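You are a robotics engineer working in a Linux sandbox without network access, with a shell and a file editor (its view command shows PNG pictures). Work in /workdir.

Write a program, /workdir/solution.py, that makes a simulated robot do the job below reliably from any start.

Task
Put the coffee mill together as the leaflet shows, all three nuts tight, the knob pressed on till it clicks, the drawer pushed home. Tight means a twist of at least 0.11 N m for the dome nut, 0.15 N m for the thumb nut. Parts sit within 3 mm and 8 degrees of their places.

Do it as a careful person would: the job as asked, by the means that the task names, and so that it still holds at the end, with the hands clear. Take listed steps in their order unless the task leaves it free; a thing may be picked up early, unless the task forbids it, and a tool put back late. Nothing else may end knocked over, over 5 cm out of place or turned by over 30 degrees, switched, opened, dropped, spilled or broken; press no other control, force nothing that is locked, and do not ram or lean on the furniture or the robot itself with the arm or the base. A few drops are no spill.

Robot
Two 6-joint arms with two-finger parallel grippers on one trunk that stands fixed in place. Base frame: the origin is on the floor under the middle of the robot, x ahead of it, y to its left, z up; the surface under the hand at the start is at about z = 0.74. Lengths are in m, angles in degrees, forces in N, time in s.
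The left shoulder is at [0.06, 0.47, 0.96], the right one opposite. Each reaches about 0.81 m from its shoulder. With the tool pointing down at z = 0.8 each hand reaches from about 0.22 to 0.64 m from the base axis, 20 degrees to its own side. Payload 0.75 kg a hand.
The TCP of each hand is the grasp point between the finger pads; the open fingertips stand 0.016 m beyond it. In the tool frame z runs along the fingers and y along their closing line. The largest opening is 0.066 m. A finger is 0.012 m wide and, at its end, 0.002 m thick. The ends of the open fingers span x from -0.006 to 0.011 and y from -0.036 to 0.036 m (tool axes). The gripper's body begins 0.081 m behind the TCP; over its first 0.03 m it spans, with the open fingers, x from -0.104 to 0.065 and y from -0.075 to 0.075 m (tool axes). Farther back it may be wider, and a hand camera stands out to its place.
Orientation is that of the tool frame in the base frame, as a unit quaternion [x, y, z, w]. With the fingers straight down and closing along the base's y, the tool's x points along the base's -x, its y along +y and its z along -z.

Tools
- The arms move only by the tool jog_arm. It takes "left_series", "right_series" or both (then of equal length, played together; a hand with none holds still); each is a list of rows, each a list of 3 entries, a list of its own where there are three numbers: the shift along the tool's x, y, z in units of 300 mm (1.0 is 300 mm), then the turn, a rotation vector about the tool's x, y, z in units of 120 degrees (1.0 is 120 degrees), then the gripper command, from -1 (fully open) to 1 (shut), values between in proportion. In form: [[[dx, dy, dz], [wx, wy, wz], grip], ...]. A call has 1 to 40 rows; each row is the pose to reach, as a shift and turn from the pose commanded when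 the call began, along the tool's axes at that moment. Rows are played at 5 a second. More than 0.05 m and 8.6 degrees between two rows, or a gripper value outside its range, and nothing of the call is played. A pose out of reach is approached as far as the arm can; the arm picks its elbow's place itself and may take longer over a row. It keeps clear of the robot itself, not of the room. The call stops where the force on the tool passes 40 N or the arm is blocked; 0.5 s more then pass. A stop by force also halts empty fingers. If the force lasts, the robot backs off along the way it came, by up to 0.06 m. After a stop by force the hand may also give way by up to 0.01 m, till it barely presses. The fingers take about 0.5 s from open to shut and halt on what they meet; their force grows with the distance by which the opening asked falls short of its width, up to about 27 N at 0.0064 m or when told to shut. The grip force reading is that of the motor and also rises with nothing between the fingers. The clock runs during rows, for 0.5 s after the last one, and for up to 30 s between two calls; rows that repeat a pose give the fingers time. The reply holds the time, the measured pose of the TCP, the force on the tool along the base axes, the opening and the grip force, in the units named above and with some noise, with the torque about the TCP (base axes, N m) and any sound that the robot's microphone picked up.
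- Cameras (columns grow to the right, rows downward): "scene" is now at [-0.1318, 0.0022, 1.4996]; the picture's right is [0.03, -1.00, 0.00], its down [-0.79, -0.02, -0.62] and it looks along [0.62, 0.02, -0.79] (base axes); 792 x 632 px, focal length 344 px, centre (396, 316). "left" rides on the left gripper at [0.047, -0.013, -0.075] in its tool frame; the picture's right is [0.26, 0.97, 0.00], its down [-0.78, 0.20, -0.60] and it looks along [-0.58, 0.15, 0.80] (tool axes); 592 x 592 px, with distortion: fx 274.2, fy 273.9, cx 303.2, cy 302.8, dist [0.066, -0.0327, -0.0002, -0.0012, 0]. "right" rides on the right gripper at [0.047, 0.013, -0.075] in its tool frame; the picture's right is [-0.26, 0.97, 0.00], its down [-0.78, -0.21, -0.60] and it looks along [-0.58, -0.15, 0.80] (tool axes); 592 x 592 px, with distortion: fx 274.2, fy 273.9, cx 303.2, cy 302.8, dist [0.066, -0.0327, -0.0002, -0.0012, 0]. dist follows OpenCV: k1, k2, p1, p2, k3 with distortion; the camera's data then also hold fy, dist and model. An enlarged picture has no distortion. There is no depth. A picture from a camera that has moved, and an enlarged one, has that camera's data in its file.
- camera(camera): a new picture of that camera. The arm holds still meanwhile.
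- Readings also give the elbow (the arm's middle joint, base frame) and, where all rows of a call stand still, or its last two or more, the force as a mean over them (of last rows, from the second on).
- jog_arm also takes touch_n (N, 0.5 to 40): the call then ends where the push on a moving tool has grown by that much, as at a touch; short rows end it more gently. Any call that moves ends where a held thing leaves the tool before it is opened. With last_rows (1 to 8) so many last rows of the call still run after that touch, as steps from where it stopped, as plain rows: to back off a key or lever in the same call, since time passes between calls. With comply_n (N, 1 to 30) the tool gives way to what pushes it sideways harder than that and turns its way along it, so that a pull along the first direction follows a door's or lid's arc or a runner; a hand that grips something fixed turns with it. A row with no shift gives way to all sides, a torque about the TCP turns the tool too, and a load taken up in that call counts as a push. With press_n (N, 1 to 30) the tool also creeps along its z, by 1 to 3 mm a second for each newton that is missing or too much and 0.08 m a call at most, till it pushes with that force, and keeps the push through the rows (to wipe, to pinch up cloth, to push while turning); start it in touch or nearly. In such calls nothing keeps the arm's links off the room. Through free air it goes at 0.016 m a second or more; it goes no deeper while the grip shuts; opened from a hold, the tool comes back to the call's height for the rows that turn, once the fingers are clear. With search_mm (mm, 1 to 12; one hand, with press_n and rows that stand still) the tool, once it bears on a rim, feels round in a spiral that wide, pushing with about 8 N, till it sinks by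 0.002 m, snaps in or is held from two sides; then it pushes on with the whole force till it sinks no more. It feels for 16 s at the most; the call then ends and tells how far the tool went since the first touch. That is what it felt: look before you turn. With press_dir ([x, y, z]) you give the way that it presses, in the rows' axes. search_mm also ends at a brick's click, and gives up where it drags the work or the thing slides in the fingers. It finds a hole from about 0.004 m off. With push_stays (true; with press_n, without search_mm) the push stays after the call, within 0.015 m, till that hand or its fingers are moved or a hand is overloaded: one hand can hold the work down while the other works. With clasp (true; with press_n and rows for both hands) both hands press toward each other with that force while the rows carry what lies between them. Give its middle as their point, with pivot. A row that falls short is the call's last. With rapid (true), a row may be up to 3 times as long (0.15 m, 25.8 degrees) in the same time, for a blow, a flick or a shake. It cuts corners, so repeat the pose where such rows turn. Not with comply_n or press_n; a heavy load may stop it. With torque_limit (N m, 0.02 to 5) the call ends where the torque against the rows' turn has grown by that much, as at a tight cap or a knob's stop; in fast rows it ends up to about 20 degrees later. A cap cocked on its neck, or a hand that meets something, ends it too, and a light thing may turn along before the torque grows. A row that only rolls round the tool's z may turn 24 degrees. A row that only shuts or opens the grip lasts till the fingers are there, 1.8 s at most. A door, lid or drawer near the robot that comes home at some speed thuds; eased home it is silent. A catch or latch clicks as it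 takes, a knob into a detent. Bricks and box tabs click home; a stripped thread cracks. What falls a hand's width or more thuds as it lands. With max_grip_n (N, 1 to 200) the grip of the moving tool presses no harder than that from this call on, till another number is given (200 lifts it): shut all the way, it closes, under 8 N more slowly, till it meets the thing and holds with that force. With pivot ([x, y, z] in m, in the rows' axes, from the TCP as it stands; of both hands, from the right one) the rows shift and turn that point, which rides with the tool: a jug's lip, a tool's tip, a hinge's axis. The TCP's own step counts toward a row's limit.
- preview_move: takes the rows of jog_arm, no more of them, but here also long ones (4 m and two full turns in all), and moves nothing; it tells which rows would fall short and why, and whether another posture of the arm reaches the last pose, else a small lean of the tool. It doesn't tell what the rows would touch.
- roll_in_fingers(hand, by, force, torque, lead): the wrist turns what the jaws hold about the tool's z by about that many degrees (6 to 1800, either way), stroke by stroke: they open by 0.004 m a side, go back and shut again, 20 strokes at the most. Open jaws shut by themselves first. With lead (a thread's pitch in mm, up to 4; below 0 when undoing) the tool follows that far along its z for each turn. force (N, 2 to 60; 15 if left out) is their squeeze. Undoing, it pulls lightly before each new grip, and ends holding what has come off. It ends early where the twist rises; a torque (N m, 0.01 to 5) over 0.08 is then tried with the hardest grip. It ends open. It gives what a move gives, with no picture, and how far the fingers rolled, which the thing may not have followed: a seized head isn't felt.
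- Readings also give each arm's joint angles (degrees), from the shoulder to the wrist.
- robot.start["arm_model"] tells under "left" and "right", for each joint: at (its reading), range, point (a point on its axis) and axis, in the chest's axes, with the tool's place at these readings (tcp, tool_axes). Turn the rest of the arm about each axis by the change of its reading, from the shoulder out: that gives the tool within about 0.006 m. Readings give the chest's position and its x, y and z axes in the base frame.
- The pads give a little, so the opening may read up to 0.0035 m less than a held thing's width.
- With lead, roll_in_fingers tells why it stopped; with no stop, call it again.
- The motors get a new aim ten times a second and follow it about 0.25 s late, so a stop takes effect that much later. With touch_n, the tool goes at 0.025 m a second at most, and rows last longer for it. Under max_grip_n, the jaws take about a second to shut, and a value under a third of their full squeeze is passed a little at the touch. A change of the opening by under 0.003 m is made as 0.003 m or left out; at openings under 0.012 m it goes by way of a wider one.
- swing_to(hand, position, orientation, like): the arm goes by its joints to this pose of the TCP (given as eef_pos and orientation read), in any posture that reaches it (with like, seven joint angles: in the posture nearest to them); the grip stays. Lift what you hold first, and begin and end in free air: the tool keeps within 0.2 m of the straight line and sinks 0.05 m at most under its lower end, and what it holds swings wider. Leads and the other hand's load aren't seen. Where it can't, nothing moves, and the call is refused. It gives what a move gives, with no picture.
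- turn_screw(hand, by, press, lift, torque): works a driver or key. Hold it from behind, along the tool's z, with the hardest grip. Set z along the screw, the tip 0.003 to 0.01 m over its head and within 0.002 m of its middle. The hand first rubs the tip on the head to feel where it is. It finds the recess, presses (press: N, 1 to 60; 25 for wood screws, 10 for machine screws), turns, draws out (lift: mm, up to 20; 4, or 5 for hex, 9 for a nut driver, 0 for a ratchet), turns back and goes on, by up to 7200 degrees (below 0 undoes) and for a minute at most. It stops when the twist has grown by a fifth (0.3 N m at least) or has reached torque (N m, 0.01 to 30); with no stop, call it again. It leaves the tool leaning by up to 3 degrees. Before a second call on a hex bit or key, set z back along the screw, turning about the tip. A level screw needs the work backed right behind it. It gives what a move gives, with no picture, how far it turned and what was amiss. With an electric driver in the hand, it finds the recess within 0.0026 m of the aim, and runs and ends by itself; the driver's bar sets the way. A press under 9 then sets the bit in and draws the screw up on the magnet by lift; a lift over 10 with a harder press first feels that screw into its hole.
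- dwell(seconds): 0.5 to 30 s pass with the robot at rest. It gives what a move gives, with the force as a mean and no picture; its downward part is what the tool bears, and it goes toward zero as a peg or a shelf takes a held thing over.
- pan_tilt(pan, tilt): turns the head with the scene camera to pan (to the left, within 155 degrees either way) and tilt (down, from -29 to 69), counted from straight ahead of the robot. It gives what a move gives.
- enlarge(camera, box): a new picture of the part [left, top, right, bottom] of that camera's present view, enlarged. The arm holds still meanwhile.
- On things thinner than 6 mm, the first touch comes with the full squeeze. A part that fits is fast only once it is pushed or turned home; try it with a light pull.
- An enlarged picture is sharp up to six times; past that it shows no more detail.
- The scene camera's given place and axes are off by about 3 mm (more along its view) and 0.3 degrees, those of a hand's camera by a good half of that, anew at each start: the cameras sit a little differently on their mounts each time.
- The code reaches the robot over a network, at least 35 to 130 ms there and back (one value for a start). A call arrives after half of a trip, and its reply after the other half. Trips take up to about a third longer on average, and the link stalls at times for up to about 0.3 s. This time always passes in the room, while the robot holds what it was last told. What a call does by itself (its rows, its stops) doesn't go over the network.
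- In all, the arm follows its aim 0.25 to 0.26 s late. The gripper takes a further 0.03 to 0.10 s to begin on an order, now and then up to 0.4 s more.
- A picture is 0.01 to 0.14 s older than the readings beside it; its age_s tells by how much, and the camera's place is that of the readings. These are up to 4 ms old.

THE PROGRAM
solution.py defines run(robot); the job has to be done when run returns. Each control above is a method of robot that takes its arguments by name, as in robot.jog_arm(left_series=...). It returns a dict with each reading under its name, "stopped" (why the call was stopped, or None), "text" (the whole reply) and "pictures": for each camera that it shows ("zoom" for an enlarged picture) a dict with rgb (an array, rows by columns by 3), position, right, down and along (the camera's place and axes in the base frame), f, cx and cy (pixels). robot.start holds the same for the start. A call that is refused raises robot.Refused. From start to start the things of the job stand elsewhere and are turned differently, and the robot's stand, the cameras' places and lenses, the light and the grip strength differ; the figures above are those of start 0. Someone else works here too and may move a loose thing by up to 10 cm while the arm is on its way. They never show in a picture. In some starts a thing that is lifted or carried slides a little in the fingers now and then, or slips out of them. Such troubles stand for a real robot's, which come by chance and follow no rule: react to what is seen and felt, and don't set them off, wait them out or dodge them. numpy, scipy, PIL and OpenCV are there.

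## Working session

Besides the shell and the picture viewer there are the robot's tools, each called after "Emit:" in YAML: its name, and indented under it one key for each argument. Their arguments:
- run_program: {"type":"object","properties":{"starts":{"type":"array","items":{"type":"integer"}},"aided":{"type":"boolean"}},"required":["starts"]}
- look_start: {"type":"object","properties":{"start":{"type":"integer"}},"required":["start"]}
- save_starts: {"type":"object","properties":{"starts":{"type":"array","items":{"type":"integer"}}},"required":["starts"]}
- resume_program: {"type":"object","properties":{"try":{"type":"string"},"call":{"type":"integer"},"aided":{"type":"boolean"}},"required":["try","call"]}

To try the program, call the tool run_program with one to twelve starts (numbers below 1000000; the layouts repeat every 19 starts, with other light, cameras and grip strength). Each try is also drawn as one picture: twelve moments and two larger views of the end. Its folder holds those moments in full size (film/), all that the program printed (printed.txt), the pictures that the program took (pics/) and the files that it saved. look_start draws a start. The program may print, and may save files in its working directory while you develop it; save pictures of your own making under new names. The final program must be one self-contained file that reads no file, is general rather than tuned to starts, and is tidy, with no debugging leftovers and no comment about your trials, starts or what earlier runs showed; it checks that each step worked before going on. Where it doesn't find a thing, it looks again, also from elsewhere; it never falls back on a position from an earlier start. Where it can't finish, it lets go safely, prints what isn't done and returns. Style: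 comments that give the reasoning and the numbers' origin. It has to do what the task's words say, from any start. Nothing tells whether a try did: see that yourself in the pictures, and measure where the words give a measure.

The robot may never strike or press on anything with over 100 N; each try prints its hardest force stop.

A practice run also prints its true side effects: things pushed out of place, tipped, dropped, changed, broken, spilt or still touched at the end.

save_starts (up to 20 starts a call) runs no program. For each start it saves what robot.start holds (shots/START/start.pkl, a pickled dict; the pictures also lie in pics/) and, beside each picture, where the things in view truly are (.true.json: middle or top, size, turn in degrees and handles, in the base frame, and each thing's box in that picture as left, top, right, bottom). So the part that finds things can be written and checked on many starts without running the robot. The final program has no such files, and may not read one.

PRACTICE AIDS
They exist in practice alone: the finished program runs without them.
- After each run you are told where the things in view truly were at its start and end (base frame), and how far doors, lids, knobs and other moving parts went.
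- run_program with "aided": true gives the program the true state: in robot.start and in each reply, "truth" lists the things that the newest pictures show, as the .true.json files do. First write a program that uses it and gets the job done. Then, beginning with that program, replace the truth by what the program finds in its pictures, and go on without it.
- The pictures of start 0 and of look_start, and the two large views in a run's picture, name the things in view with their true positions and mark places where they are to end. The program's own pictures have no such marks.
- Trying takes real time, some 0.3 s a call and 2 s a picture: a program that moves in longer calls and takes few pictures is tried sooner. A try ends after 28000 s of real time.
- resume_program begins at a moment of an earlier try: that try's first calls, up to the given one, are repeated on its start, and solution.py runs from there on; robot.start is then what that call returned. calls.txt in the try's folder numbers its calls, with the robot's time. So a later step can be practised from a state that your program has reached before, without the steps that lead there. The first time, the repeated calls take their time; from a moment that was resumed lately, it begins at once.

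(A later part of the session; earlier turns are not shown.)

```bash
cd /workdir; for s in 54 62; do echo == $s; awk '/=== dome_on/{p=1} /=== s12/{p=0} p' runs/051_start$s/log.txt | grep -v creep | cut -c1-150 | sed 's/; the commanded pose.*//; s/ trim.*//; s/stopped in row//; s/(right hand)://' | grep -v '^ fit' | grep -v 'crank seen' | awk '/^settle/{s=s" "$0; next} /^hand/{h=$0; next} /^   \[/{st=$0; next} /^turn/{print s, h, "|", st, "|", $0; s="";st=""; next} /^height/{next} {print}' | sed 's/  */ /g' ; done; sed -n 1,60p src/d_parts.py
```

```text
== 54
=== dome_on at call 833 t 1076.6 cpu 173
hold 2.4 right 240 -102 70 0.015
crank left 153
 settle [-0.9 -0.1 3.3] settle [-0.7 -0.6 2.6] hand [-0.5 -0.2 1.9] | | turn 0.04 idle 0.01 22.8 [3.4 5.3 1.5] 44 end [-1.2 -0.3 2.2]
crank left 124
 settle [-1.1 1. 2.2] hand [-0.5 0.1 0.9] | | turn 0.07 idle -0.01 23.0 [-3.3 -4.9 0.8] 43 end [-1.5 -0.3 0.8]
crank left 58
 hand [-0.7 0.3 -1.2] | | turn 0.04 idle -0.01 22.8 [-2.7 -5.5 0.3] 29 end [-0.9 0.5 -1.2]
crank left 1
 opening 1 35 0.81 98
 hand [ 1. 0.2 -0.3] | | turn 0.01 idle 0.02 30.8 [-4.8 -7.7 -2.2] -43 end [-0.1 -0. -1.1]
 settle [ 0.9 0.4 -2.5] hand [-0.2 -0.1 0.8] | | turn 0.0 idle 0.01 30.8 [-7.1 -9. -2.2] -43 end [-0.4 0.9 0.3]
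 hand [-0. 0.5 -0.9] | | turn 0.04 idle -0.01 30.9 [-5.5 -7.8 -2. ] -43 end [ 0.1 -0.1 1.2]
 hand [-0.4 -0.3 0.2] | | turn -0.01 idle -0.03 30.8 [5.1 6.1 2.4] -43 end [-0.3 -0.1 0.8]
 hand [0.4 0.1 0.5] | | turn -0.02 idle 0.0 30.9 [ 1. 1.9 -0.1] -43 end [0.1 0.4 0.7]
 hand [ 0.4 0.2 -0.1] | | turn 0.0 idle -0.02 30.8 [ -8.4 -12.9 -3.9] -43 end [ 0.4 -0.3 -1.5]
 settle [-0.8 -0.5 -2.6] settle [0.5 1.7 3.1] hand [0.4 0.2 1.3] | | turn 0.0 idle -0.0 30.9 [6. 8.3 2.3] -43 end [-0.4 0. 1.2]
 hand [0.3 1. 0.8] | | turn -0.02 idle -0.01 30.8 [ -6.9 -10.8 -2.8] -43 end [-0.2 0.4 -1.2]
 settle [ 0. -0.8 -1.9] hand [ 0.4 -0.3 1.4] | [970 jog_arm] 15 the torque grew by the amount asked | turn inf idle -0.03 22.8 [-0.7 -0.8 -0.1] 16 end [0.7 0.1 0.4]
 hand [1.3 0.6 0.2] | [976 jog_arm] 33 the torque grew by the amount asked | turn inf idle -0.03 22.4 [ 8.4 13.7 8.9] 28 end [ 1.2 -0.3 0.3]
 hand [ 1. -0.5 0.3] | [980 jog_arm] 8 the torque grew by the amount asked | turn inf idle -0.03 22.4 [11.1 15.5 8.3] -31 end [ 1.4 -1.1 0.2]
 hand [ 1.4 -0.2 0.8] | [984 jog_arm] 9 the torque grew by the amount asked | turn inf idle 0.0 23.0 [10.2 16.2 8.5] 31 end [0.6 0.6 0.6]
 hand [ 0.6 0.2 -0.6] | [988 jog_arm] 9 the torque grew by the amount asked | turn inf idle 0.01 22.4 [10.4 16.5 9.2] -31 end [ 0.4 -0.4 -0.5]
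crank left 256
 hand [ 0.3 -0.1 -1.4] | | turn 0.09 idle -0.01 23.0 [-1.5 -4.4 0.5] 44 end [-1.3 1.2 -1.3]
crank left 169
 settle [ 0.6 -0.9 3.1] settle [-0.4 -0.6 2. ] hand [-0.2 -0.6 3.1] | | turn 0.02 idle 0.02 22.8 [ 2.6 3.7 -0.4] 44 end [ 0.9 -0.1 3.2]
crank left 82
 settle [0.1 0.6 9.4] settle [ 0.6 -0. 6.6] hand [-0.2 -0.6 4.8] | | turn -0.01 idle 0.01 22.6 [ 1. 2.9 -0.3] 41 end [ 0.4 -2.2 5. ]
crank left 1
== 62
=== dome_on at call 1094 t 1459.2 cpu 209
hold 2.5 left 210 -178 70 0.015
crank left 145
 settle [-0. 0.3 2.6] settle [-0. 0.1 1.7] hand [ 0.3 -0.1 4.6] | | turn 0.05 idle 0.0 23.1 [-3.1 5.8 0.6] 43 end [-0.2 -0.4 4.7]
crank left 60
 settle [ 0.8 -0.5 -1.7] settle [-0.6 -0.1 2.5] hand [0.2 0.8 1.1] | | turn 0.01 idle -0.01 23.1 [-3.2 3.7 1.3] 30 end [0.6 1.1 1.2]
crank left 42
 settle [-0.3 -0.1 1.5] settle [0. 0.1 1.7] hand [-0.6 0.9 1. ] | | turn 0.02 idle -0.0 23.1 [ 6.4 -13. 4.7] 21 end [0.2 1.5 1.2]
crank left 28
 settle [-0.7 -0.2 3.1] settle [-0.1 0.4 1.6] hand [-0.3 0.6 1.2] | | turn 0.03 idle -0.03 23.1 [ 7.8 -12.2 4.3] 14 end [0.1 0.9 1.3]
crank left 27
 settle [ 0.4 -0.9 3.1] hand [-0.4 1.2 -0.3] | | turn 0.0 idle -0.03 23.1 [ 8.9 -16.2 8. ] 14 end [-0.4 1.4 0.1]
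crank left 27
 hand [-0.9 -0.2 -0.4] | | turn 0.05 idle -0.02 23.1 [-1. 0.5 -0.5] 13 end [ 0.2 -0. -0.5]
crank left 3
 settle [ 0.9 -0.2 -3.7] hand [-0.1 0.2 -0.4] | | turn 0.0 idle 0.01 31.3 [-2.4 1.5 -0.2] -43 end [ 0.3 -0.4 -0.2]
 hand [-0.7 0.7 0.1] | | turn 0.01 idle -0.04 31.3 [-4.2 8.6 -3. ] -43 end [-0.2 0.3 0.9]
 hand [0.5 0.2 0.3] | | turn -0.0 idle -0.02 31.5 [-3.4 6. -1.5] -43 end [ 0.2 0.4 -1.2]
 settle [ 0.2 0.4 -2. ] settle [ 0.9 -0.5 1.8] hand [-0.5 0.6 0.7] | | turn -0.05 idle 0.02 31.3 [ 0.1 -1.1 0.9] -43 end [ 0.2 -0.7 0.3]
 hand [-0.2 -0.6 0.1] | | turn 0.01 idle -0.03 30.9 [-6.5 10.4 -3.4] -43 end [0.2 0.2 0.4]
 hand [-0.3 0.3 -0.7] | | turn 0.0 idle -0.02 31.3 [ 1.7 -2.4 1.2] -43 end [-0.3 0.4 -0.1]
 hand [-0.2 0.5 -0.7] | | turn -0.02 idle -0.01 31.1 [-0.1 1.2 -0.2] -43 end [ 0.5 -0.2 0.5]
 hand [ 0.2 -0.4 0. ] | | turn -0.03 idle -0.07 30.9 [ 4.5 -8.9 4.2] -43 end [-0.6 0.6 -1.2]
 hand [-0.3 0. -0.7] | [1303 jog_arm] 25 (left hand): the torque grew by the amount asked | turn inf idle -0.04 23.1 [ 4.2 -6. 4.1] 12 end [ 1.2 -1.8 0.1]
 hand [0.6 0.3 0.4] | | turn 0.29 idle -0.02 22.9 [-9.8 15.5 0.5] 43 end [ 0.1 -1.1 0.9]
 hand [-0.7 -0.1 0.8] | [1312 jog_arm] 16 (left hand): the torque grew by the amount asked | turn inf idle 0.01 22.9 [ 8.9 -13.7 7.6] -13 end [ 0.3 -0.4 0.9]
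 hand [-0. -0.6 1.3] | [1316 jog_arm] 8 (left hand): the torque grew by the amount asked | turn inf idle -0.01 22.7 [ 7. -9.7 3.9] 33 end [ 1.2 -0.6 1.6]
 hand [-0. -0.1 0.5] | [1320 jog_arm] 17 (left hand): the torque grew by the amount asked | turn inf idle 0.01 22.9 [ 7.2 -12.6 6.3] -8 end [ 0.3 -0.8 1.1]
crank left 179
 hand [0.5 0.9 1.4] | | turn 0.08 idle -0.02 22.9 [-7.8 11.2 -0.2] 44 end [ 2.1 -0.2 1.4]
crank left 92
 settle [-1.2 -0.4 4.4] settle [-0. -0.1 3.6] hand [-0.1 0.3 3.8] | | turn 0.01 idle -0.04 22.7 [ 6.8 -11.3 3.7] 44 end [ 0.5 -0.6 4. ]
crank left 4


# ---------------------------------------------------------------- the parts and the hand
# All sizes were measured by fitting these models to close pictures. Each part's origin is the
# middle of its underside as it sits in the mill.

def with_opening(s):
    return s.line((-29, -62, 11), (-29, -62, 45.3)).line((-29, -62, 45.3), (29, -62, 45.3)).line((29, -62, 45.3), (29, -62, 11))


def case_shape():
    """x runs along the studs; the drawer's opening faces -y."""
    s = Shape(1.5).rectangle(-86, 86, -66, 66, 80).rectangle(-86, 86, -66, 66, 72.5)
    s.rectangle(-23.6, 23.6, -23.6, 23.6, 80).rectangle(-16, 16, -16, 16, 72).circle(10.3, 72.3)
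    s.rectangle(-87.6, 87.6, -67.4, 67.4, 6.5).block(-87.6, 87.6, -67.4, 67.4, 0, 6.5)
    with_opening(s).block(-82, 82, -62, 62, 6.5, 72)
    for side in (-1, 1):
        s.block(23.6 * side, 86 * side, -66, 66, 72.5, 80).block(-25, 25, 23.6 * side, 66 * side, 72.5, 80)
        s.drum(3, 80, 3, 92, (70 * side, 0), (True, False)).circle(2.1, 93, (70 * side, 0))
        s.line((82 * side, -62, 8), (82 * side, -62, 72)).line((82 * side, 62, 8), (82 * side, 62, 72))
    return s


def cone_shape():
    s = Shape(0.7).drum(4, 0, 4, 12, rims=(True, False)).drum(13.9, 14.8, 6.85, 32.2).drum(3.95, 32.2, 3.95, 92.6)
    return s.block(-2.7, 2.7, -2.7, 2.7, 92.6, 102.7).drum(2.5, 103, 2.5, 111, rims=(False, False)).circle(1.6, 112)


def square_shape():
    """The square on the cone burr's shaft. Only the crank cares how it is turned."""
    s = Shape(0.3)
    for a, b in product((-1, 1), repeat=2):
        s.line((2.8 * a, 0, 103), (2.8 * a, 2.4 * b, 103)).line((0, 2.8 * a, 103), (2.4 * b, 2.8 * a, 103))
        s.line((2.65 * a, 2.65 * b, 93.5), (2.65 * a, 2.65 * b, 102))
        s.line((2.8 * a, 0, 92.6), (2.8 * a, 2.4 * b, 92.6)).line((0, 2.8 * a, 92.6), (2.4 * b, 2.8 * a, 92.6))
    return s.block(-2.7, 2.7, -2.7, 2.7, 92.6, 102.7).solid([(x, y, z) for x, y in product((-1.8, 1.8), repeat=2) for z in (103, 112)])


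def hopper_shape():
    """x runs along the ears, y along the bridge that carries the middle ring."""
    s = Shape(1.0).drum(25, 0, 25, 14, rims=(True, False)).drum(25, 14, 41, 38, rims=(False, True), wall=3.5)
    s.circle(37.5, 38).drum(11, 29, 11, 38, rims=(False, True)).circle(7.7, 38)
    for a, b in product((-1, 1), repeat=2):
        s.line((3.2 * a, 11 * b, 38), (3.2 * a, 36 * b, 38))
        s.line((24 * a, 10.5 * b, 3), (81 * a, 10.5 * b, 3)).line((24 * a, 10.5 * b, 0), (81 * a, 10.5 * b, 0))
        s.line((81 * a, 0, 3), (81 * a, 10.5 * b, 3))
    s.circle(4, 3, (70, 0)).circle(4, 3, (-70, 0))
    return s.block(-81, 81, -10.5, 10.5, 0, 3).block(-3.2, 3.2, -36, 36, 33, 38)


def crank_shape():
    """x runs from the hub to the pin."""
    s = Shape(0.7).box(-8.8, 8.8, -8.8, 8.8, 0, 10).rectangle(-3.5, 3.5, -3.5, 3.5, 10)
    s.box(8.8, 65, -5.3, 5.3, 0, 8).drum(8.7, 0, 8.7, 10, (72, 0))
    return s.drum(3.3, 10, 3.3, 23.5, (72, 0), (True, False)).circle(2.4, 25, (72, 0))


def drawer_shape():
    """The origin is under the back of the front panel; the box runs along +y."""
    s = Shape(1.0).rectangle(-28.3, 28.3, 0, 86.5, 0).rectangle(-28.3, 28.3, 0, 86.5, 33).rectangle(-24.3, 24.3, 0, 82.5, 33)
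```

```bash
cd /workdir; awk '/=== s13/{p=1} /Trouble/{if(p){print; exit}} p' runs/051_start40/log.txt | cut -c1-200 | tail -40; echo; echo ===== 62; awk '/=== s12/{p=1} p' runs/051_start62/log.txt | grep -v creep | cut -c1-170 | head -120
```

```text
   creep [0.2 0.7 0.7] [0.1 0.2 0.2] lead [ 0.1 -2.   2.6] f [ 2.  -0.2  4.8]
 fit 169 call 1554 t 2260.1: drawer [-0.1 -0.4 -0.1] [-0.2 -0.3 -0.2] | drawer:0.88(399)
   creep [  0.6   0.  -17.9] [-0.1 -0.2  0.1] lead [ 0.7 -2.4  2.2] f [ 2.  -0.2  4.8]
   creep [  0.   -0.5 -15.5] [-0.1  0.  -0.4] lead [ 1.3 -0.7  1.5] f [ 2.3 -1.   5. ]
   creep [  0.4  -0.5 -11.6] [-0.2 -0.1 -0.4] lead [ 1.8 -0.5  2.5] f [ 0.6 -0.8  5.1]
   creep [ 0.2 -0.4 -9.1] [-0.3 -0.  -0.4] lead [ 1.9 -0.3  2. ] f [ 2.5 -0.8  6.2]
   creep [ 0.5  1.1 -6. ] [ 0.1 -0.   0.3] lead [2.3 0.9 2.1] f [ 0.8 -1.1  5. ]
   creep [ 0.1  0.2 -3.3] [-0. -0.  0.] lead [2.2 0.6 1.8] f [ 1.  -1.   5.7]
   creep [ 0.   0.4 -0.5] [-0.1  0.  -0.1] lead [2.1 0.9 1.6] f [ 2.3 -2.   4.1]
pick drawer left miss [-0.3 -0.4 -0.4] [-0.1  0.  -0.1]
gap 0.0554 0.056600000000000004
 fit 170 call 1563 t 2268.9: drawer [-0.4 0.3 0.9] [ 0.2 -0.4 0.2] | drawer:0.87(391)
 fit 171 call 1565 t 2271.8: drawer [0.1 0. 0.1] [-0.1 0.  0. ] | drawer:0.87(391)
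   creep [  0.8  -2.4 -43.5] [-0.1 -0.2 -0.2] lead [ 1.8 -3.1  8.2] f [-10.6   6.6   0.9]
   creep [  2.2  -1.  -23.4] [-0.6 -0.6 -0.1] lead [ 3.4 -3.6 10.6] f [-16.6  10.9   3.3]
   creep [ -2.    2.8 -14.8] [0.3 0.6 0.2] lead [ 1.7 -1.2  5.3] f [ 3.5 -2.5  4.4]
   creep [  0.2   2.  -10.1] [0.4 0.3 0.4] lead [ 2.9 -0.4  7.3] f [-1.5  1.8  2.5]
   creep [  0.1   1.7 -10. ] [0.4 0.2 0.3] lead [3.1 0.2 4.9] f [ 0.8 -0.3  4.4]
   creep [ 0.9  0.3 -6.5] [0.1 0.  0.3] lead [ 3.9 -0.2  6. ] f [-8.3  4.5  3.3]
   creep [ 1.1 -0.4 -4.4] [ 0.  -0.2  0.2] lead [ 4.4 -0.7  5.7] f [-19.9  11.4   4.5]
   creep [ 0.1  0.4 -3.4] [ 0.1 -0.1  0.3] lead [ 3.6 -0.7  4.1] f [-15.8   9.8   5.1]
   creep [-2.1  1.7 -3.1] [0.4 0.4 0.1] lead [1.7 0.5 1.6] f [ 4.1 -3.   7. ]
   creep [-2.4  1.8 -2.6] [0.5 0.5 0. ] lead [ 0.3  0.9 -0.6] f [-8.   5.8  9.4]
down 2.6278916349065096
plan drawer left 2.7 tilt 28 28
 fit 172 call 1579 t 2286.2: drawer [ 2.1 -1.7 0.5] [-0.4 -0.7 0.3] | drawer:0.87(399)
   creep [  2.2  -2.4 -28.3] [-0.1 -0.9  0.5] lead [ 1.3 -1.5  2.1] f [ 2.6 -1.4  5. ]
   creep [ 0.1 -0.9 -8.4] [-0.3 -0.4 -0.2] lead [ 1.2 -2.2  4.1] f [-0.4  2.1  4. ]
   creep [-0.6  0.5 -0.2] [0. 0. 0.] lead [ 0.5 -1.7  3.8] f [ 1.6 -0.1  4.9]
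 fit 173 call 1582 t 2288.8: drawer [ 0.6 -0.1 -0.6] [-0.2 -0.2 0.1] | drawer:0.83(395)
   creep [  0.8  -0.1 -18.8] [-0.3 -0.3  0.1] lead [ 1.3 -2.2  3.9] f [ 1.6 -0.1  4.9]
   creep [ -0.1   1.  -16. ] [-0.1  0.2  0.3] lead [2.1 0.5 3.7] f [ 3.3 -2.3  5. ]
   creep [  0.3   0.8 -13.1] [-0.1  0.3  0.3] lead [2.4 0.8 3.6] f [ 2.5 -3.3  5.4]
   creep [ -0.2   0.3 -10.4] [0.1 0.3 0.1] lead [2.1 0.6 3.3] f [ 2.2 -1.4  4.9]
   creep [ 0.6 -0.5 -6.9] [ 0.2 -0.  -0.1] lead [ 2.7 -0.1  3.7] f [-4.   1.4  3.6]
   creep [ 1.1 -2.1 -1.8] [-0.3 -0.3 -0.3] lead [ 2.6 -3.2  5.9] f [-4.   3.1  5.2]
   creep [ 2.5 -2.7  3.3] [-0.5 -0.6 -0.3] lead [ 4.3 -4.9  8.1] f [-11.6   8.4   5.2]
pick drawer left miss [4.5 1.1 1.3] [-0.3  0.8 -0.2]
gap 0.0593 0.056600000000000004
Trouble: the jaws missed the drawer.

===== 62
=== s12 at call 1367 t 1870.0 cpu 276
relay knob left [544.6 141.6 750.9] 82 0.0
 fit 166 call 1369 t 1879.1: knob [-0.6 -4.7 0.5] [0.9 1. 3.6] | knob:0.85(400)
 fit 167 call 1372 t 1881.5: knob [-0.4 0.3 0.8] [ 0.9 1. -0.1] | knob:0.92(400)
pick knob left miss [-0.6 -0.3  0.7] [-0.1 -0.   0.1]
gap 0.0267 0.027800000000000002
 fit 168 call 1381 t 1890.2: knob [ 0.1 0.1 -0.7] [ 0.1 -0.  0.1] | knob:0.87(395)
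 fit 169 call 1383 t 1893.7: knob [ 0.1 -0. -0.1] [-0. -0. -0.] | knob:0.87(395)
down 3.454045840417641
plan knob left 3.97 tilt 22 60
 fit 170 call 1395 t 1905.8: knob [2.7 0.7 0.3] [ 1.  1.7 -0.9] | knob:0.96(400)
 fit 171 call 1398 t 1908.1: knob [ 0.2 -0. -0.1] [ 0.5 0.8 -0. ] | knob:0.95(400)
pick knob left miss [-0.1  0.1 -0.8] [0.2 0.2 0. ]
gap 0.0267 0.027800000000000002
 fit 172 call 1407 t 1915.8: knob [-0.4 0.1 -0.8] [ 0.1 -0.4 0.1] | knob:0.90(388)
 fit 173 call 1410 t 1924.5: case [ 0.5 -0.8 -0.1] [-0.2 0.  0.6]; cone burr [-0. -0.  0.1] [ 0.6 -0.  0.9]; crank [-0.1 0.  0.1] [0. 0.1 0. ]; knob [-0. -0. -0.1] [0. 0.
 fit 174 call 1418 t 1931.7: case [ 0.  0.1 -0.3] [ 0.1 -0.2 -0.1]; cone burr [-0. -0. 0.] [0.3 0. 0.2]; crank [-0.1 0.  0. ] [ 0.1 -0.1 0. ]; knob [ 0.  0. -0.1] [-0. -0
height knob [-2.2  0.3 29.8] 0.0 0
gate [ 0.6  0.  -2.6]
left 12.2 [-1.4 -0.9  8.8]
 fit 175 call 1430 t 1941.9: case [-0.3 -0.7 1.1] [ 0.1 -0.4 -0.5]; cone burr [-0. 0. 0.] [-0.4 -0.1 -0.7]; crank [ 0.1 -0. -0. ] [ 0.1 -0.1 0. ]; knob [ 0. -0. -0.] [ 0.
height knob [-1.4 -0.4 13.2] 1.0 0
height knob [-1.4 -0.4 13.2] 1.0 0
gate [ 0.4  1.  -0.8]
left 12.5 [-1.5 -5.3  8.4]
 fit 176 call 1450 t 1958.5: case [ 0. -0.2 0.2] [ 0.1 -0.1 0.1]; cone burr [0. 0. 0.] [-0.  0.1 -0.2]; crank [ 0.1 -0. -0. ] [ 0.1 -0.1 0. ]; knob [ 0. -0. -0.] [ 0. -0.
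height knob [-2.3 -0.3 14. ] 0.3 0
height knob [-2.3 -0.3 14. ] 0.3 0
gate [-0.6  0.2 -2.3]
left 11.0 [-1.5 -0.6  9.4]
 fit 177 call 1472 t 1977.1: case [-0.  0.1 0.5] [-0.1 -0.3 -0. ]; cone burr [ 0. 0. -0.] [-0.2 1.1 0.1]; crank [ 0.1 -0.2 -0. ] [ 0.1 -0.1 0. ]; knob [ 0. 0. -0.] [ 0. -
height knob [-5.  -1.5 14.1] 1.6 0
height knob [-5.  -1.5 14.1] 1.6 0
 fit 178 call 1476 t 1981.8: case [ 0.4 0.8 -0.1] [-0.2 0.4 0.6]; cone burr [-0. -0.  0.1] [ 0.5 -0.1 0.8]; crank [-0.1 0.  0.1] [-0.1 0.2 0. ]; knob [-0.  0.  0.1] [ 0. 
 fit 179 call 1483 t 1988.2: case [ 0.3 -0.2 -0.6] [ 0.1 -0.1 -0.1]; cone burr [ 0. -0. 0.] [0.2 0.1 0.2]; crank [-0. -0. 0.] [ 0.1 -0.  0. ]; knob [ 0. -0. -0.] [-0. -0.
height knob [-1.6  0.3 32.1] 0.4 0
gate [ 0.1  0.3 -1.9]
left 11.0 [-3.7 -0.6 10. ]
 fit 180 call 1500 t 2001.9: case [-0.6 -0.6 0.1] [ 0.3 -0.1 -0.5]; cone burr [-0. 0. -0.] [-0.4 0. -0.6]; crank [ 0.1 -0. -0. ] [ 0. -0.2 0. ]; knob [ 0. -0. -0.] [ 0. -
height knob [-0.6 -0.3 12.3] 0.5 0
height knob [-0.6 -0.3 12.3] 0.5 0
gate [ 0.1 -0.1 -2. ]
left 12.9 [-2.4 -4.8 10.4]
 fit 181 call 1519 t 2018.2: case [-0.1 0. -0. ] [ 0.1 -0.1 -0. ]; cone burr [-0. 0. -0.] [-0.1 -0. -0.4]; crank [ 0.1 0. -0. ] [-0. -0.1 0. ]; knob [ 0. -0. -0.] [ 0.1 -
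height knob [-2.2  0.1 14.2] 0.2 0
height knob [-2.2  0.1 14.2] 0.2 0
gate [ 0.2  0.1 -1.5]
left 13.0 [-0.8 -1.5  9.1]
 fit 182 call 1540 t 2036.9: case [0.2 0. 0.4] [-0. -0.  0.1]; cone burr [0. 0. 0.] [-0.1 0.2 -0.1]; crank [ 0.1 -0. -0. ] [-0. -0. 0.]; knob [ 0. 0. -0.] [ 0. -0.1 0. ] 
height knob [-3.2 -1.7 14.3] 0.1 0
height knob [-3.2 -1.7 14.3] 0.1 0
gate [-0.4  0.4 -2.2]
left 0.3 [-1.3  0.2  5.4]
 fit 183 call 1566 t 2058.8: case [ 0.2 0.1 -0.4] [0.1 0.1 0.1]; cone burr [-0. 0. 0.] [-0.1 -0.2 0.8]; crank [ 0.1 0. -0. ] [-0.1 -0.  0. ]; knob [-0. 0. 0.] [-0. -0.1 -
height knob [-0.5 -0.2  1.9] 0.5 0
height knob [-0.5 -0.2  1.9] 0.5 0
 fit 184 call 1571 t 2064.6: case [ 0.1 0.3 -1. ] [-0.  0.5 0. ]; cone burr [0. 0. 0.] [-0.  0.1 0.1]; crank [ 0. -0. 0.] [-0.1 -0.1 0. ]; knob [-0.2 -0.1 1.1] [-0.1 0.3 
height knob [-0.2 -0.1  2.7] 0.3 0
 fit 185 call 1574 t 2074.8: case [-0.2 1.6 -0.7] [-0.4 0.  0.4]; cone burr [-0. 0. 0.] [-0.2 -0.1 -0.3]; crank [-0.1 -0. -0. ] [0. 0.1 0. ]; knob [-0.1 0.4 -0.3] [-0.4 -
   [1581 jog_arm] None heard: snap
pressed 15 [-0.8  2.8 50.8] True
crank seen 0 -6 -8
crank seen 3 13 -37
crank seen 3 46 -57
 fit 186 call 1592 t 2100.2: case [-2.1 -1.4 -0.8] [ 0.2 -0.4 -0.5]; cone burr [-0. 0. -0.] [-0.1 -0.1 -1.5]; crank [-0. 0. -0.] [ 0.1 -0.1 0. ]; knob [-0.2 -0.1 -1.4] [-
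height knob [-0.2 -0.1  0.8] 0.5 0
=== s13 at call 1592 t 2100.2 cpu 324
relay drawer left [470.3 128.  740. ] 0 1.0
 fit 187 call 1595 t 2114.1: drawer [ 0.4 -0.2 -0.2] [-0.1 -0.1 -0.2] | drawer:0.97(400)
 fit 188 call 1598 t 2116.7: drawer [-0.2 0.2 0.4] [ 0. 0. -0.] | drawer:0.96(400)
pick drawer left miss [0.2 0.2 0.1] [-0.1 -0.1  0. ]
gap 0.0069 0.0074
 fit 189 call 1607 t 2124.6: drawer [-1.2 -0.2 0.9] [-0.5 -0.1 -0.1] | drawer:0.96(396)
 fit 190 call 1610 t 2136.1: drawer [ 0.2 -0. -0.1] [ 0.3 -0.2 0.1] | drawer:0.84(396)
down 4.185443553552215
plan drawer left 3.09 tilt 28 28
 fit 191 call 1622 t 2151.7: drawer [ 0.6 -0.2 0.4] [-0.1 -0.4 -0.1] | drawer:0.85(399)
 fit 192 call 1625 t 2154.0: drawer [ 1.4 -0.4 -0.8] [-0.3 -0.4 0.1] | drawer:0.78(395)
pick drawer left miss [2.1 0.2 2. ] [-0.   0.1  0.1]
gap 0.0556 0.056600000000000004
 fit 193 call 1635 t 2163.0: drawer [ 0.2 0.2 -1.1] [ 0.4 -0.  0.3] | drawer:0.87(371)
slant -0.12943900268313827 1.0
 fit 194 call 1638 t 2171.0: case [ 1. -2.  1.2] [ 0.1 -0. -0.1]; cone burr [ 0. -0.  0.1] [ 0.2 -0.1 -2.6]; crank [-0. -0.1 0.2] [-0.5 0.  0. ]; drawer [-0. -0. -0.1] [-
  opening 1 6 0.46 55
drawer [   6.1 -110.1   21.9] [-4.   0.2  6. ]
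drawer [  6.7 -91.5   7.7] [-4.  -0.2  5.8]
 fit 195 call 1653 t 2182.7: case [-2.1 -3.  0.1] [ 0.  0.3 -0.1]; cone burr [ 0. -0.  0.2] [ 0.1 0.2 -1.9]; crank [-0. -0.  0.1] [-0.2 0.  0. ]; drawer [-0. -0. -0.] [-0
  opening 1 46 0.73 72
drawer [  5.6 -95.5   7.8] [-4.1  0.1  5.9]
drawer [  6.1 -88.    6.8] [-4.1 -0.1  6.5]
drawer [ 10.6 -84.    7.2] [-3.7 -1.2  5.5]
drawer [ 10.4 -83.9   7.1] [-3.7 -1.   5.3]
 fit 196 call 1678 t 2202.7: case [-1.4 0. -0.3] [ 0.2 -0.3 0.3]; cone burr [-0. -0.  0.1] [ 0.1 -0.1 -1.2]; crank [-0. 0. 0.] [-0.1 0.  0. ]; drawer [ 0.9 0. -0.6] [-0.7
  opening 1 22 0.61 78
drawer [  7.2 -85.6   5.3] [-1.4 -0.9  6.4]
 fit 197 call 1683 t 2210.2: case [ 0. -0. -0.3] [-0.2 -0.1 0.1]; cone burr [-0. -0.  0.1] [ 0.1 -0.  1.2]; crank [-0. -0.1 0.1] [-0.  0.1 0. ]; drawer [-0. -0. 0.] [-0.1
  opening 1 6 0.38 78
drawer [   3.9 -108.5   22.9] [-2.5  0.   5.6]
drawer [  7.7 -92.1   7.4] [-3.9 -0.5  6.3]
 fit 198 call 1696 t 2220.3: case [-1.1 -2.4 0.3] [-0.1 0.3 -0.3]; cone burr [ 0. -0.  0.1] [ 0.  0.2 -0. ]; crank [0. 0. 0.] [0. 0. 0.]; drawer [-0.  0. -0.1] [-0.1 -0.2
  opening 1 46 0.72 95
drawer [  7.2 -95.4   7.8] [-3.9 -0.3  6.5]
drawer [  6.6 -86.    5.9] [-3.4  0.2  6.6]
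drawer [ 11.  -85.6   5.3] [-2.8 -0.9  6.3]
drawer [  6.3 -67.7   5.6] [-2.9  0.5  2.8]
 fit 199 call 1725 t 2243.1: case [-1.5 -0.8 0.6] [-0.  0.3 0. ]; cone burr [-0. 0. -0.] [-0. -0.1 -0. ]; crank [0. 0. 0.] [0. 0. 0.]; drawer [ 0.4 0. -0.1] [ 0.3 -2.8 0.
  opening 1 35 0.3 93
drawer [  3.5 -69.    3.9] [-0.3  0.5  2.7]
drawer [  1.  -53.    2.8] [-1.1  1.9  0.3]
 fit 200 call 1735 t 2250.7: case [0.3 0.3 0.1] [-0.2 0.3 0.2]; cone burr [ 0. 0. -0.] [-0.  0.1 0. ]; crank [0. 0. 0.] [0. 0. 0.]; drawer [ 0. -0.2 -0. ] [-0.1 -2.5 0.6]
  opening 1 39 0.35 93
drawer [ -1.8 -52.2   1.9] [ 1.1  2.3 -0.6]
drawer [  1.1 -40.4   2. ] [1.1 1.7 0.1]
 fit 201 call 1746 t 2258.9: case [ 0.6 0.4 -0. ] [-0.1 0.1 0. ]; cone burr [-0. 0. -0.] [-0. -0. 0.]; crank [0. 0. 0.] [0. 0. 0.]; drawer [0. 0.1 0.2] [0.6 0.2 0.1] | ca
  opening 1 43 0.45 98
drawer [ -0.8 -40.2   1.6] [ 0.8  1.2 -0.3]
drawer [  1.1 -40.3   2.7] [ 0.6  1.2 -0.4]
 fit 202 call 1752 t 2266.0: case [-1.9 -2.8 -0.2] [-0.3 0.6 -0.6]; cone burr [ 0. -0. 0.] [0. 0.6 0.8]; crank [-0. -0. 0.] [0. 0. 0.]; drawer [-0.5 -3.7 -1.2] [ 2.1 -0.4
  opening 1 24 0.55 102
drawer [  0.6 -44.    1.5] [2.7 0.8 0.6]
```

```bash
cd /workdir; cat src/h_hands.py
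```

```text
# ---------------------------------------------------------------- picking and putting

HOVER = 0.045  # a descent this long lets the arm settle on its line, and the camera sees past the part
# Where a thing is to go: to any of the goals, by a descent from height. The hand also has to be free
# with the thing moved as in "also", and of the pieces in "shun". grips and arms narrow the choice.
Target = namedtuple("Target", "goals height also grips arms shun", defaults=(HOVER, (), None, None, ()))
Plan = namedtuple("Plan", "arm grip goal cost")


class Hands:
    """Chooses how to hold a thing, picks it up and puts it down."""

    def __init__(self, bench, survey):
        self.bench, self.survey = bench, survey

    @staticmethod
    def effort(arm, tools, height):
        """Strain at the tool poses and above them, and a charge for tilting the hand."""
        strain = np.maximum(arm.strain(tools), arm.strain(shift(z=height) @ tools))
        lowest = (tools[..., 2, :3] @ HAND.corners.T).min(-1) + tools[..., 2, 3]
        return np.where(lowest > TABLE, strain + ((np.pi - lean_of(tools)) / (40 * DEG)) ** 2, np.inf)

    def room(self, arm, tool, width, height, obstacles, least=1.5 * MM):
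        """The wider of two openings with which the hand can come down on a tool pose, else None."""
        for spare in (16 * MM, 8 * MM)[width == CASE.grips[0].width:]:
            gap = min(width + spare, arm.OPEN)
            rooms = (self.bench.clearance(arm, arm.links.inverse(shift(z=z) @ tool), gap, obstacles, 0.01)
                     for z in np.r_[0, 0.008, np.arange(0.02, height, 0.02), height])
            if all(table > least - MM and rest > least for table, rest in rooms):
                return gap
        return None

    def plan(self, thing, start, target, limit=np.inf, alone=False):
        """The easiest way to take a thing from start to a target in one grip, or None. With start None
        the thing is held already. With alone, the other things do not count."""
        kind, goals, arms = thing.kind, np.array(target.goals), target.arms or self.bench.arms
        options = target.grips or kind.grips_at(start)
        tools, moves = np.array([grip.tool for grip in options]), [np.eye(4), *target.also]
        costs = np.array([np.mean([self.effort(arm, goals[:, None] @ move @ tools, target.height) for move in moves], 0)
                          + (0 if start is None else self.effort(arm, start @ tools, HOVER)) for arm in arms])
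        others, known = [] if alone else self.bench.obstacles(thing, *self.bench.arms), {}

        def free(arm, place, grip, height, shun=()):
            tool = place @ grip.tool
            key = (arm, *tool.round(4).flat)
            if key not in known:
                itself = [] if start is None else [(kind.shape, place)]
                known[key] = self.room(arm, tool, grip.width, height, [*others, *itself, *shun]) is not None
            return known[key]

        for index in np.argsort(costs, axis=None)[:np.count_nonzero(costs < limit)]:
            a, n, g = np.unravel_index(index, costs.shape)
            arm, grip = arms[a], options[g]
            if (start is None or free(arm, start, grip, HOVER)) and all(
                    free(arm, goals[n] @ move, grip, target.height, target.shun) for move in moves):
                return Plan(arm, grip, goals[n], costs[a, n, g])
        return None

    # -------- taking and letting go

    def close_look(self, arm, thing, shifts, rivals=()):
        """Measure a loose thing in this arm's own frame. rivals are other poses that it may have."""
        def doubt():
            if kind is CASE:
                return Doubt(thing, shifts * 0.8, (0.6, 0.6, 1.5))
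            turning = kind.period or not upright(thing.pose)
            return Doubt(thing, (shifts, shifts, 1.5), (0.5, 0.5, shifts if turning else 0), thing.corners.mean(0))

        kind, guesses, fits = thing.kind, [thing.local, *rivals], []
        points = np.vstack([carry(shift(*side) @ guess, kind.shape.corners) for guess in guesses
                            for side in product((-2 * shifts * MM, 2 * shifts * MM), repeat=2)])
        picture = self.bench.snap(arm, None if kind is CASE else points)
        for thing.local in guesses:
            support = self.bench.measure([picture], [doubt()])[thing]
            # The few edges of a guess that is mostly hidden prove little.
            fits.append((support * min(self.bench.shown(picture, kind.shape, thing.pose, thing) / 0.4, 1), thing.local))
        support, thing.local = max(fits, key=lambda fit: fit[0])
        if support < 0.5:
            thing.local = guesses[0]
            self.survey.refuted.append((kind, guesses[0]))
            raise Trouble(f"the {kind.name} is not where it was seen")

    def pick(self, thing, plan):
        """Close the jaws on a thing. It is looked at again on the way down, as it may have been moved."""
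        arm, grip = plan.arm, plan.grip
        arm.opening = arm.OPEN
        for _ in range(3):
            aimed = thing.pose @ grip.tool
            self.bench.travel(arm, shift(z=HOVER) @ aimed)
            self.close_look(arm, thing, 5, self.survey.perches(thing))
            change = offset(aimed, thing.pose @ grip.tool)
            if norm(change[:2]) < 8 * MM and norm(change[3:]) < 10 * DEG:
                break
        arm.reach(thing.pose @ grip.tool)
        opening = self.room(arm, thing.pose @ grip.tool, grip.width, HOVER, self.bench.obstacles(), least=-2 * MM)
        if opening is None:
            raise Trouble(f"there is no room for the fingers round the {thing.kind.name}")
        arm.opening = opening
        arm.creep(shift(z=18 * MM) @ thing.pose @ grip.tool, fine=0, pace=4 * MM)
        self.close_look(arm, thing, 2)
        tool = thing.pose @ grip.tool
        if arm.creep(tool, fine=np.inf, pace=3 * MM) > 5 * MM:
            raise Trouble(f"the fingers met something above the {thing.kind.name}")
        print('pick', thing.kind.name, arm.side, 'miss', ((inv(tool) @ arm.pose)[:3, 3] / MM).round(1), (rotvec(inv(tool) @ arm.pose) / DEG).round(1))  # dev
        arm.set_opening(0.0)
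        print('gap', arm.gap, grip.width)  # dev
        # The pads give, so the opening reads up to 3.5 mm less than the width.
        if not -5 * MM < arm.gap - grip.width < 2.5 * MM:
            raise Trouble(f"the jaws missed the {thing.kind.name}")
        thing.attach(arm)
        if thing.kind is not CASE:
            # The jaws have drawn the part into their middle.
            thing.local = shift(y=-carry(thing.local @ grip.tool, PAD)[1]) @ thing.local

    def lift(self, thing, plan):
        self.pick(thing, plan)
        self.bench.retreat(plan.arm, HOVER)
        if not self.see_held(thing):
            raise Trouble(f"the {thing.kind.name} has slipped in the fingers")

    @staticmethod
    def held_doubt(thing, scale=1.0):
        """A held thing can slide along the pads and swing about the closing line."""
        return Doubt(thing, np.array([2, 0.5, 2]) * scale, np.array([1.5, 4, 4 if thing.kind.period else 1]) * scale, PAD)

    def see_held(self, thing):
        """Measure how a thing sits in the fingers. Tells whether it could be made out."""
        arm, before, fits = thing.parent, thing.local, []
        if arm.gap < 3 * MM:
            raise Trouble(f"the {thing.kind.name} has slipped out of the fingers")
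        # If it is not as it was taken, it may have slid, or swung about the closing line.
        swung = [nudged(before, np.array([0, 0, 0, 0, angle * DEG, 0]), PAD) for angle in range(-80, 81, 20)]
        for guesses, scale, enough in (([before], 1, 0.7), ([before], 3, 0.6), (swung, 3, 0.45)):
            picture = self.bench.snap(arm, np.vstack([carry(arm.pose @ guess, thing.kind.shape.corners) for guess in guesses]))
            for thing.local in guesses:
                fits.append((self.bench.measure([picture], [self.held_doubt(thing, scale)])[thing] - 0.05 * (guesses is swung), thing.local))
            support, thing.local = max(fits, key=lambda fit: fit[0])
            if support > enough:
                return True
        thing.local = before
        return False

    def let_go(self, arm, *but):
        """Open as wide as there is room for, because the arm swings by 4 mm as it starts upward."""
        others = self.bench.obstacles(*but)
        arm.set_opening(arm.gap + next((spare for spare in (24 * MM, 16 * MM) if self.bench.clearance(
            arm, arm.posture, arm.gap + spare, others, 0.01)[1] > 3 * MM), 10 * MM))
        self.bench.retreat(arm, HOVER)
        arm.opening = arm.OPEN

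    def release(self, thing, parent=None):
        arm = thing.parent
        arm.hold()
        thing.attach(parent)
        self.let_go(arm, thing)

    # -------- moving things about the table

    def free_spots(self, thing, rest, keep_out=(), margin=0.03):
        """For each place on the table that is free by a margin, the poses that a thing can have there in that rest.
        Places near to it, to the mill and to the robot come first."""
        shape = thing.kind.shape
        rest = shift(*-carry(rest, shape.middle)[:2], TABLE) @ rest
        turned = np.array(twins(np.eye(4), 0)) @ rest
        outlines = np.array([carry(spot, shape.skin[::3])[:, :2] for spot in turned])
        others = self.bench.obstacles(thing) + list(keep_out)
        taken = KDTree(np.vstack([carry(at, other.skin)[:, :2] for other, at in others]))
        ends = thing.pose[:2, 3], self.bench.the(CASE).pose[:2, 3]
        places = product(np.arange(0.26, 0.6, 0.03), np.arange(-0.45, 0.46, 0.03))
        for x, y in sorted(places, key=lambda p: norm(p - ends[0]) + norm(p - ends[1]) + 2 * abs(p[0] - 0.33)):
            free = self.survey.on_table(outlines + (x, y), 0.025).all(1)
            free &= np.isinf(taken.query(outlines + (x, y), distance_upper_bound=margin)[0]).all(1)
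            spots = list(shift(x, y) @ turned[free])
            if spots and gap_between([(shape, spots[0])], others, 0.02) >= 0.02:
                yield spots

    @staticmethod
    def rest_of(thing):
        return min(thing.kind.rests, key=lambda rest: abs(lean_of(rest) - lean_of(thing.pose)))

    def set_down(self, thing, goal):
        """Lower a held thing till the table bears it, and let go."""
        arm = thing.parent
        self.bench.travel(arm, shift(z=HOVER) @ goal @ inv(thing.local))
        self.see_held(thing)
        left = arm.creep(shift(z=-3 * MM) @ goal @ inv(thing.local), thing.local[:3, 3], fine=10 * MM, pace=2.5 * MM)
        print('down', left / MM)  # dev
        self.release(thing)
        thing.local = shift(z=TABLE - carry(goal, thing.kind.shape.corners)[:, 2].min()) @ goal

    def set_aside(self, thing, keep_out=(), shun=()):
        """Take a loose thing to a free spot, off the pieces in keep_out, where the hand has room even
        with the pieces in shun."""
        for limit in (6, np.inf):
            for spots in self.free_spots(thing, self.rest_of(thing), keep_out):
                plan = self.plan(thing, thing.pose, Target(spots, shun=shun), limit)
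                if plan is not None:
                    self.lift(thing, plan)
                    return self.set_down(thing, plan.goal)
        raise Trouble(f"there is no free spot for the {thing.kind.name}")

    def put_back(self, thing):
        """Set a held thing down on the table: if possible well clear of everything and the right way up,
        at worst as it hangs in the fingers."""
        arm, grips = thing.parent, [Grip(inv(thing.local), thing.parent.gap)]
        for limit, margin, rest in product((6, np.inf), (0.07, 0.03), [*thing.kind.rests, pose(thing.pose)]):
            # If it has slid, the fingertips may reach the table before it does.
            lowest = min(carry(rest @ at, shape.corners)[:, 2].min() for shape, at in [
                (thing.kind.shape, np.eye(4)), *arm.pieces(grips[0].tool, arm.OPEN)[:2]])
            for spots in self.free_spots(thing, shift(z=2 * MM - lowest) @ rest, margin=margin):
                plan = self.plan(thing, None, Target(spots, grips=grips, arms=[arm]), limit)
                if plan is not None:
                    return self.set_down(thing, plan.goal)
        raise Trouble(f"there is no free spot for the {thing.kind.name}")

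    def fetch(self, thing, target):
        """Lift a thing with a grip that suits the target. While there is none, it is first set down
        where another grip or the other hand can take it."""
        if thing.local is None:
            raise Trouble(f"the {thing.kind.name} is not to be seen")
        for _ in range(4):
            plan = self.plan(thing, thing.pose, target)
            # Setting down and picking up again is reckoned as an effort of 2.
            step = self.relay(thing, target, plan.cost - 2 if plan else np.inf) if plan is None or plan.cost > 4.5 else None
            if step is None and plan is None:
                break
            if step is None:
                print('plan', thing.kind.name, plan.arm.side, round(plan.cost, 2), 'tilt', round(180 - lean_of(thing.pose @ plan.grip.tool) / DEG), round(180 - lean_of(plan.grip.tool) / DEG))  # dev
                self.lift(thing, plan)
                return plan
            print('relay', thing.kind.name, step.arm.side, step.goal[:3, 3] / MM, round(lean_of(step.goal) / DEG), round(step.cost, 1))  # dev
            self.lift(thing, step)
            self.set_down(thing, step.goal)
        self.survey.refuted.append((thing.kind, thing.pose))
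        raise Trouble(f"no hand can take the {thing.kind.name} to its place")

    def estimator(self, thing, target):
        """A function that tells for many poses at once the least effort between each and the target.
        Whether the hand has room is checked at the target only."""
        plans = [self.plan(thing, None, target._replace(grips=[grip], arms=[arm]), 10)
                 for arm, grip in product(self.bench.arms, target.grips)]
        return lambda poses: np.min([np.full(len(poses), np.inf)] + [
            plan.cost + self.effort(plan.arm, poses @ plan.grip.tool, HOVER) for plan in plans if plan], 0)

    def relay(self, thing, target, limit):
        """A plan to the spot by way of which the target is reached with the least effort, if that is under
        limit. Where there is no such spot, the thing is taken to where it is easy to handle."""
        kind, choices = thing.kind, []
        if lean_of(thing.pose) > 150 * DEG:
            # A thing on its head is tipped onto its side, about the line that suits a hand best.
            leaning = [grip for grip in kind.lying_grips if abs(lean_of(grip.tool) - 40 * DEG) < DEG]
            plan = self.plan(thing, None, Target(twins(thing.pose, kind.period), grips=leaning))
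            thing.local = plan.goal if plan else thing.local
        there = self.estimator(thing, Target([thing.pose], grips=kind.grips_at(thing.pose)))
        for rest in (rest for rest in kind.rests if lean_of(rest) < lean_of(thing.pose) + 30 * DEG):
            spots = np.array(sum(self.free_spots(thing, rest), []))
            onward = self.estimator(thing, target._replace(grips=target.grips or kind.grips_at(rest)))(spots)
            handy = np.linalg.norm(np.abs(spots[:, :2, 3]) - (0.35, 0.25), axis=1)
            choices += zip(there(spots), onward, handy, spots)
        best = None
        for first, second, _, spot in sorted(choices, key=lambda choice: choice[0] + choice[1])[:600:3]:
            if first + second >= limit:
                break
            plan = self.plan(thing, thing.pose, Target([spot]), limit - second)
            onward = plan and self.plan(thing, spot, target, limit - plan.cost)
            if onward:
                best, limit = plan, plan.cost + onward.cost - 0.5
        if limit == np.inf:
            spots = [choice[3] for choice in sorted(choices, key=lambda choice: choice[0] + 30 * choice[2])[:100]]
            return self.plan(thing, thing.pose, Target(spots))
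        return best
```

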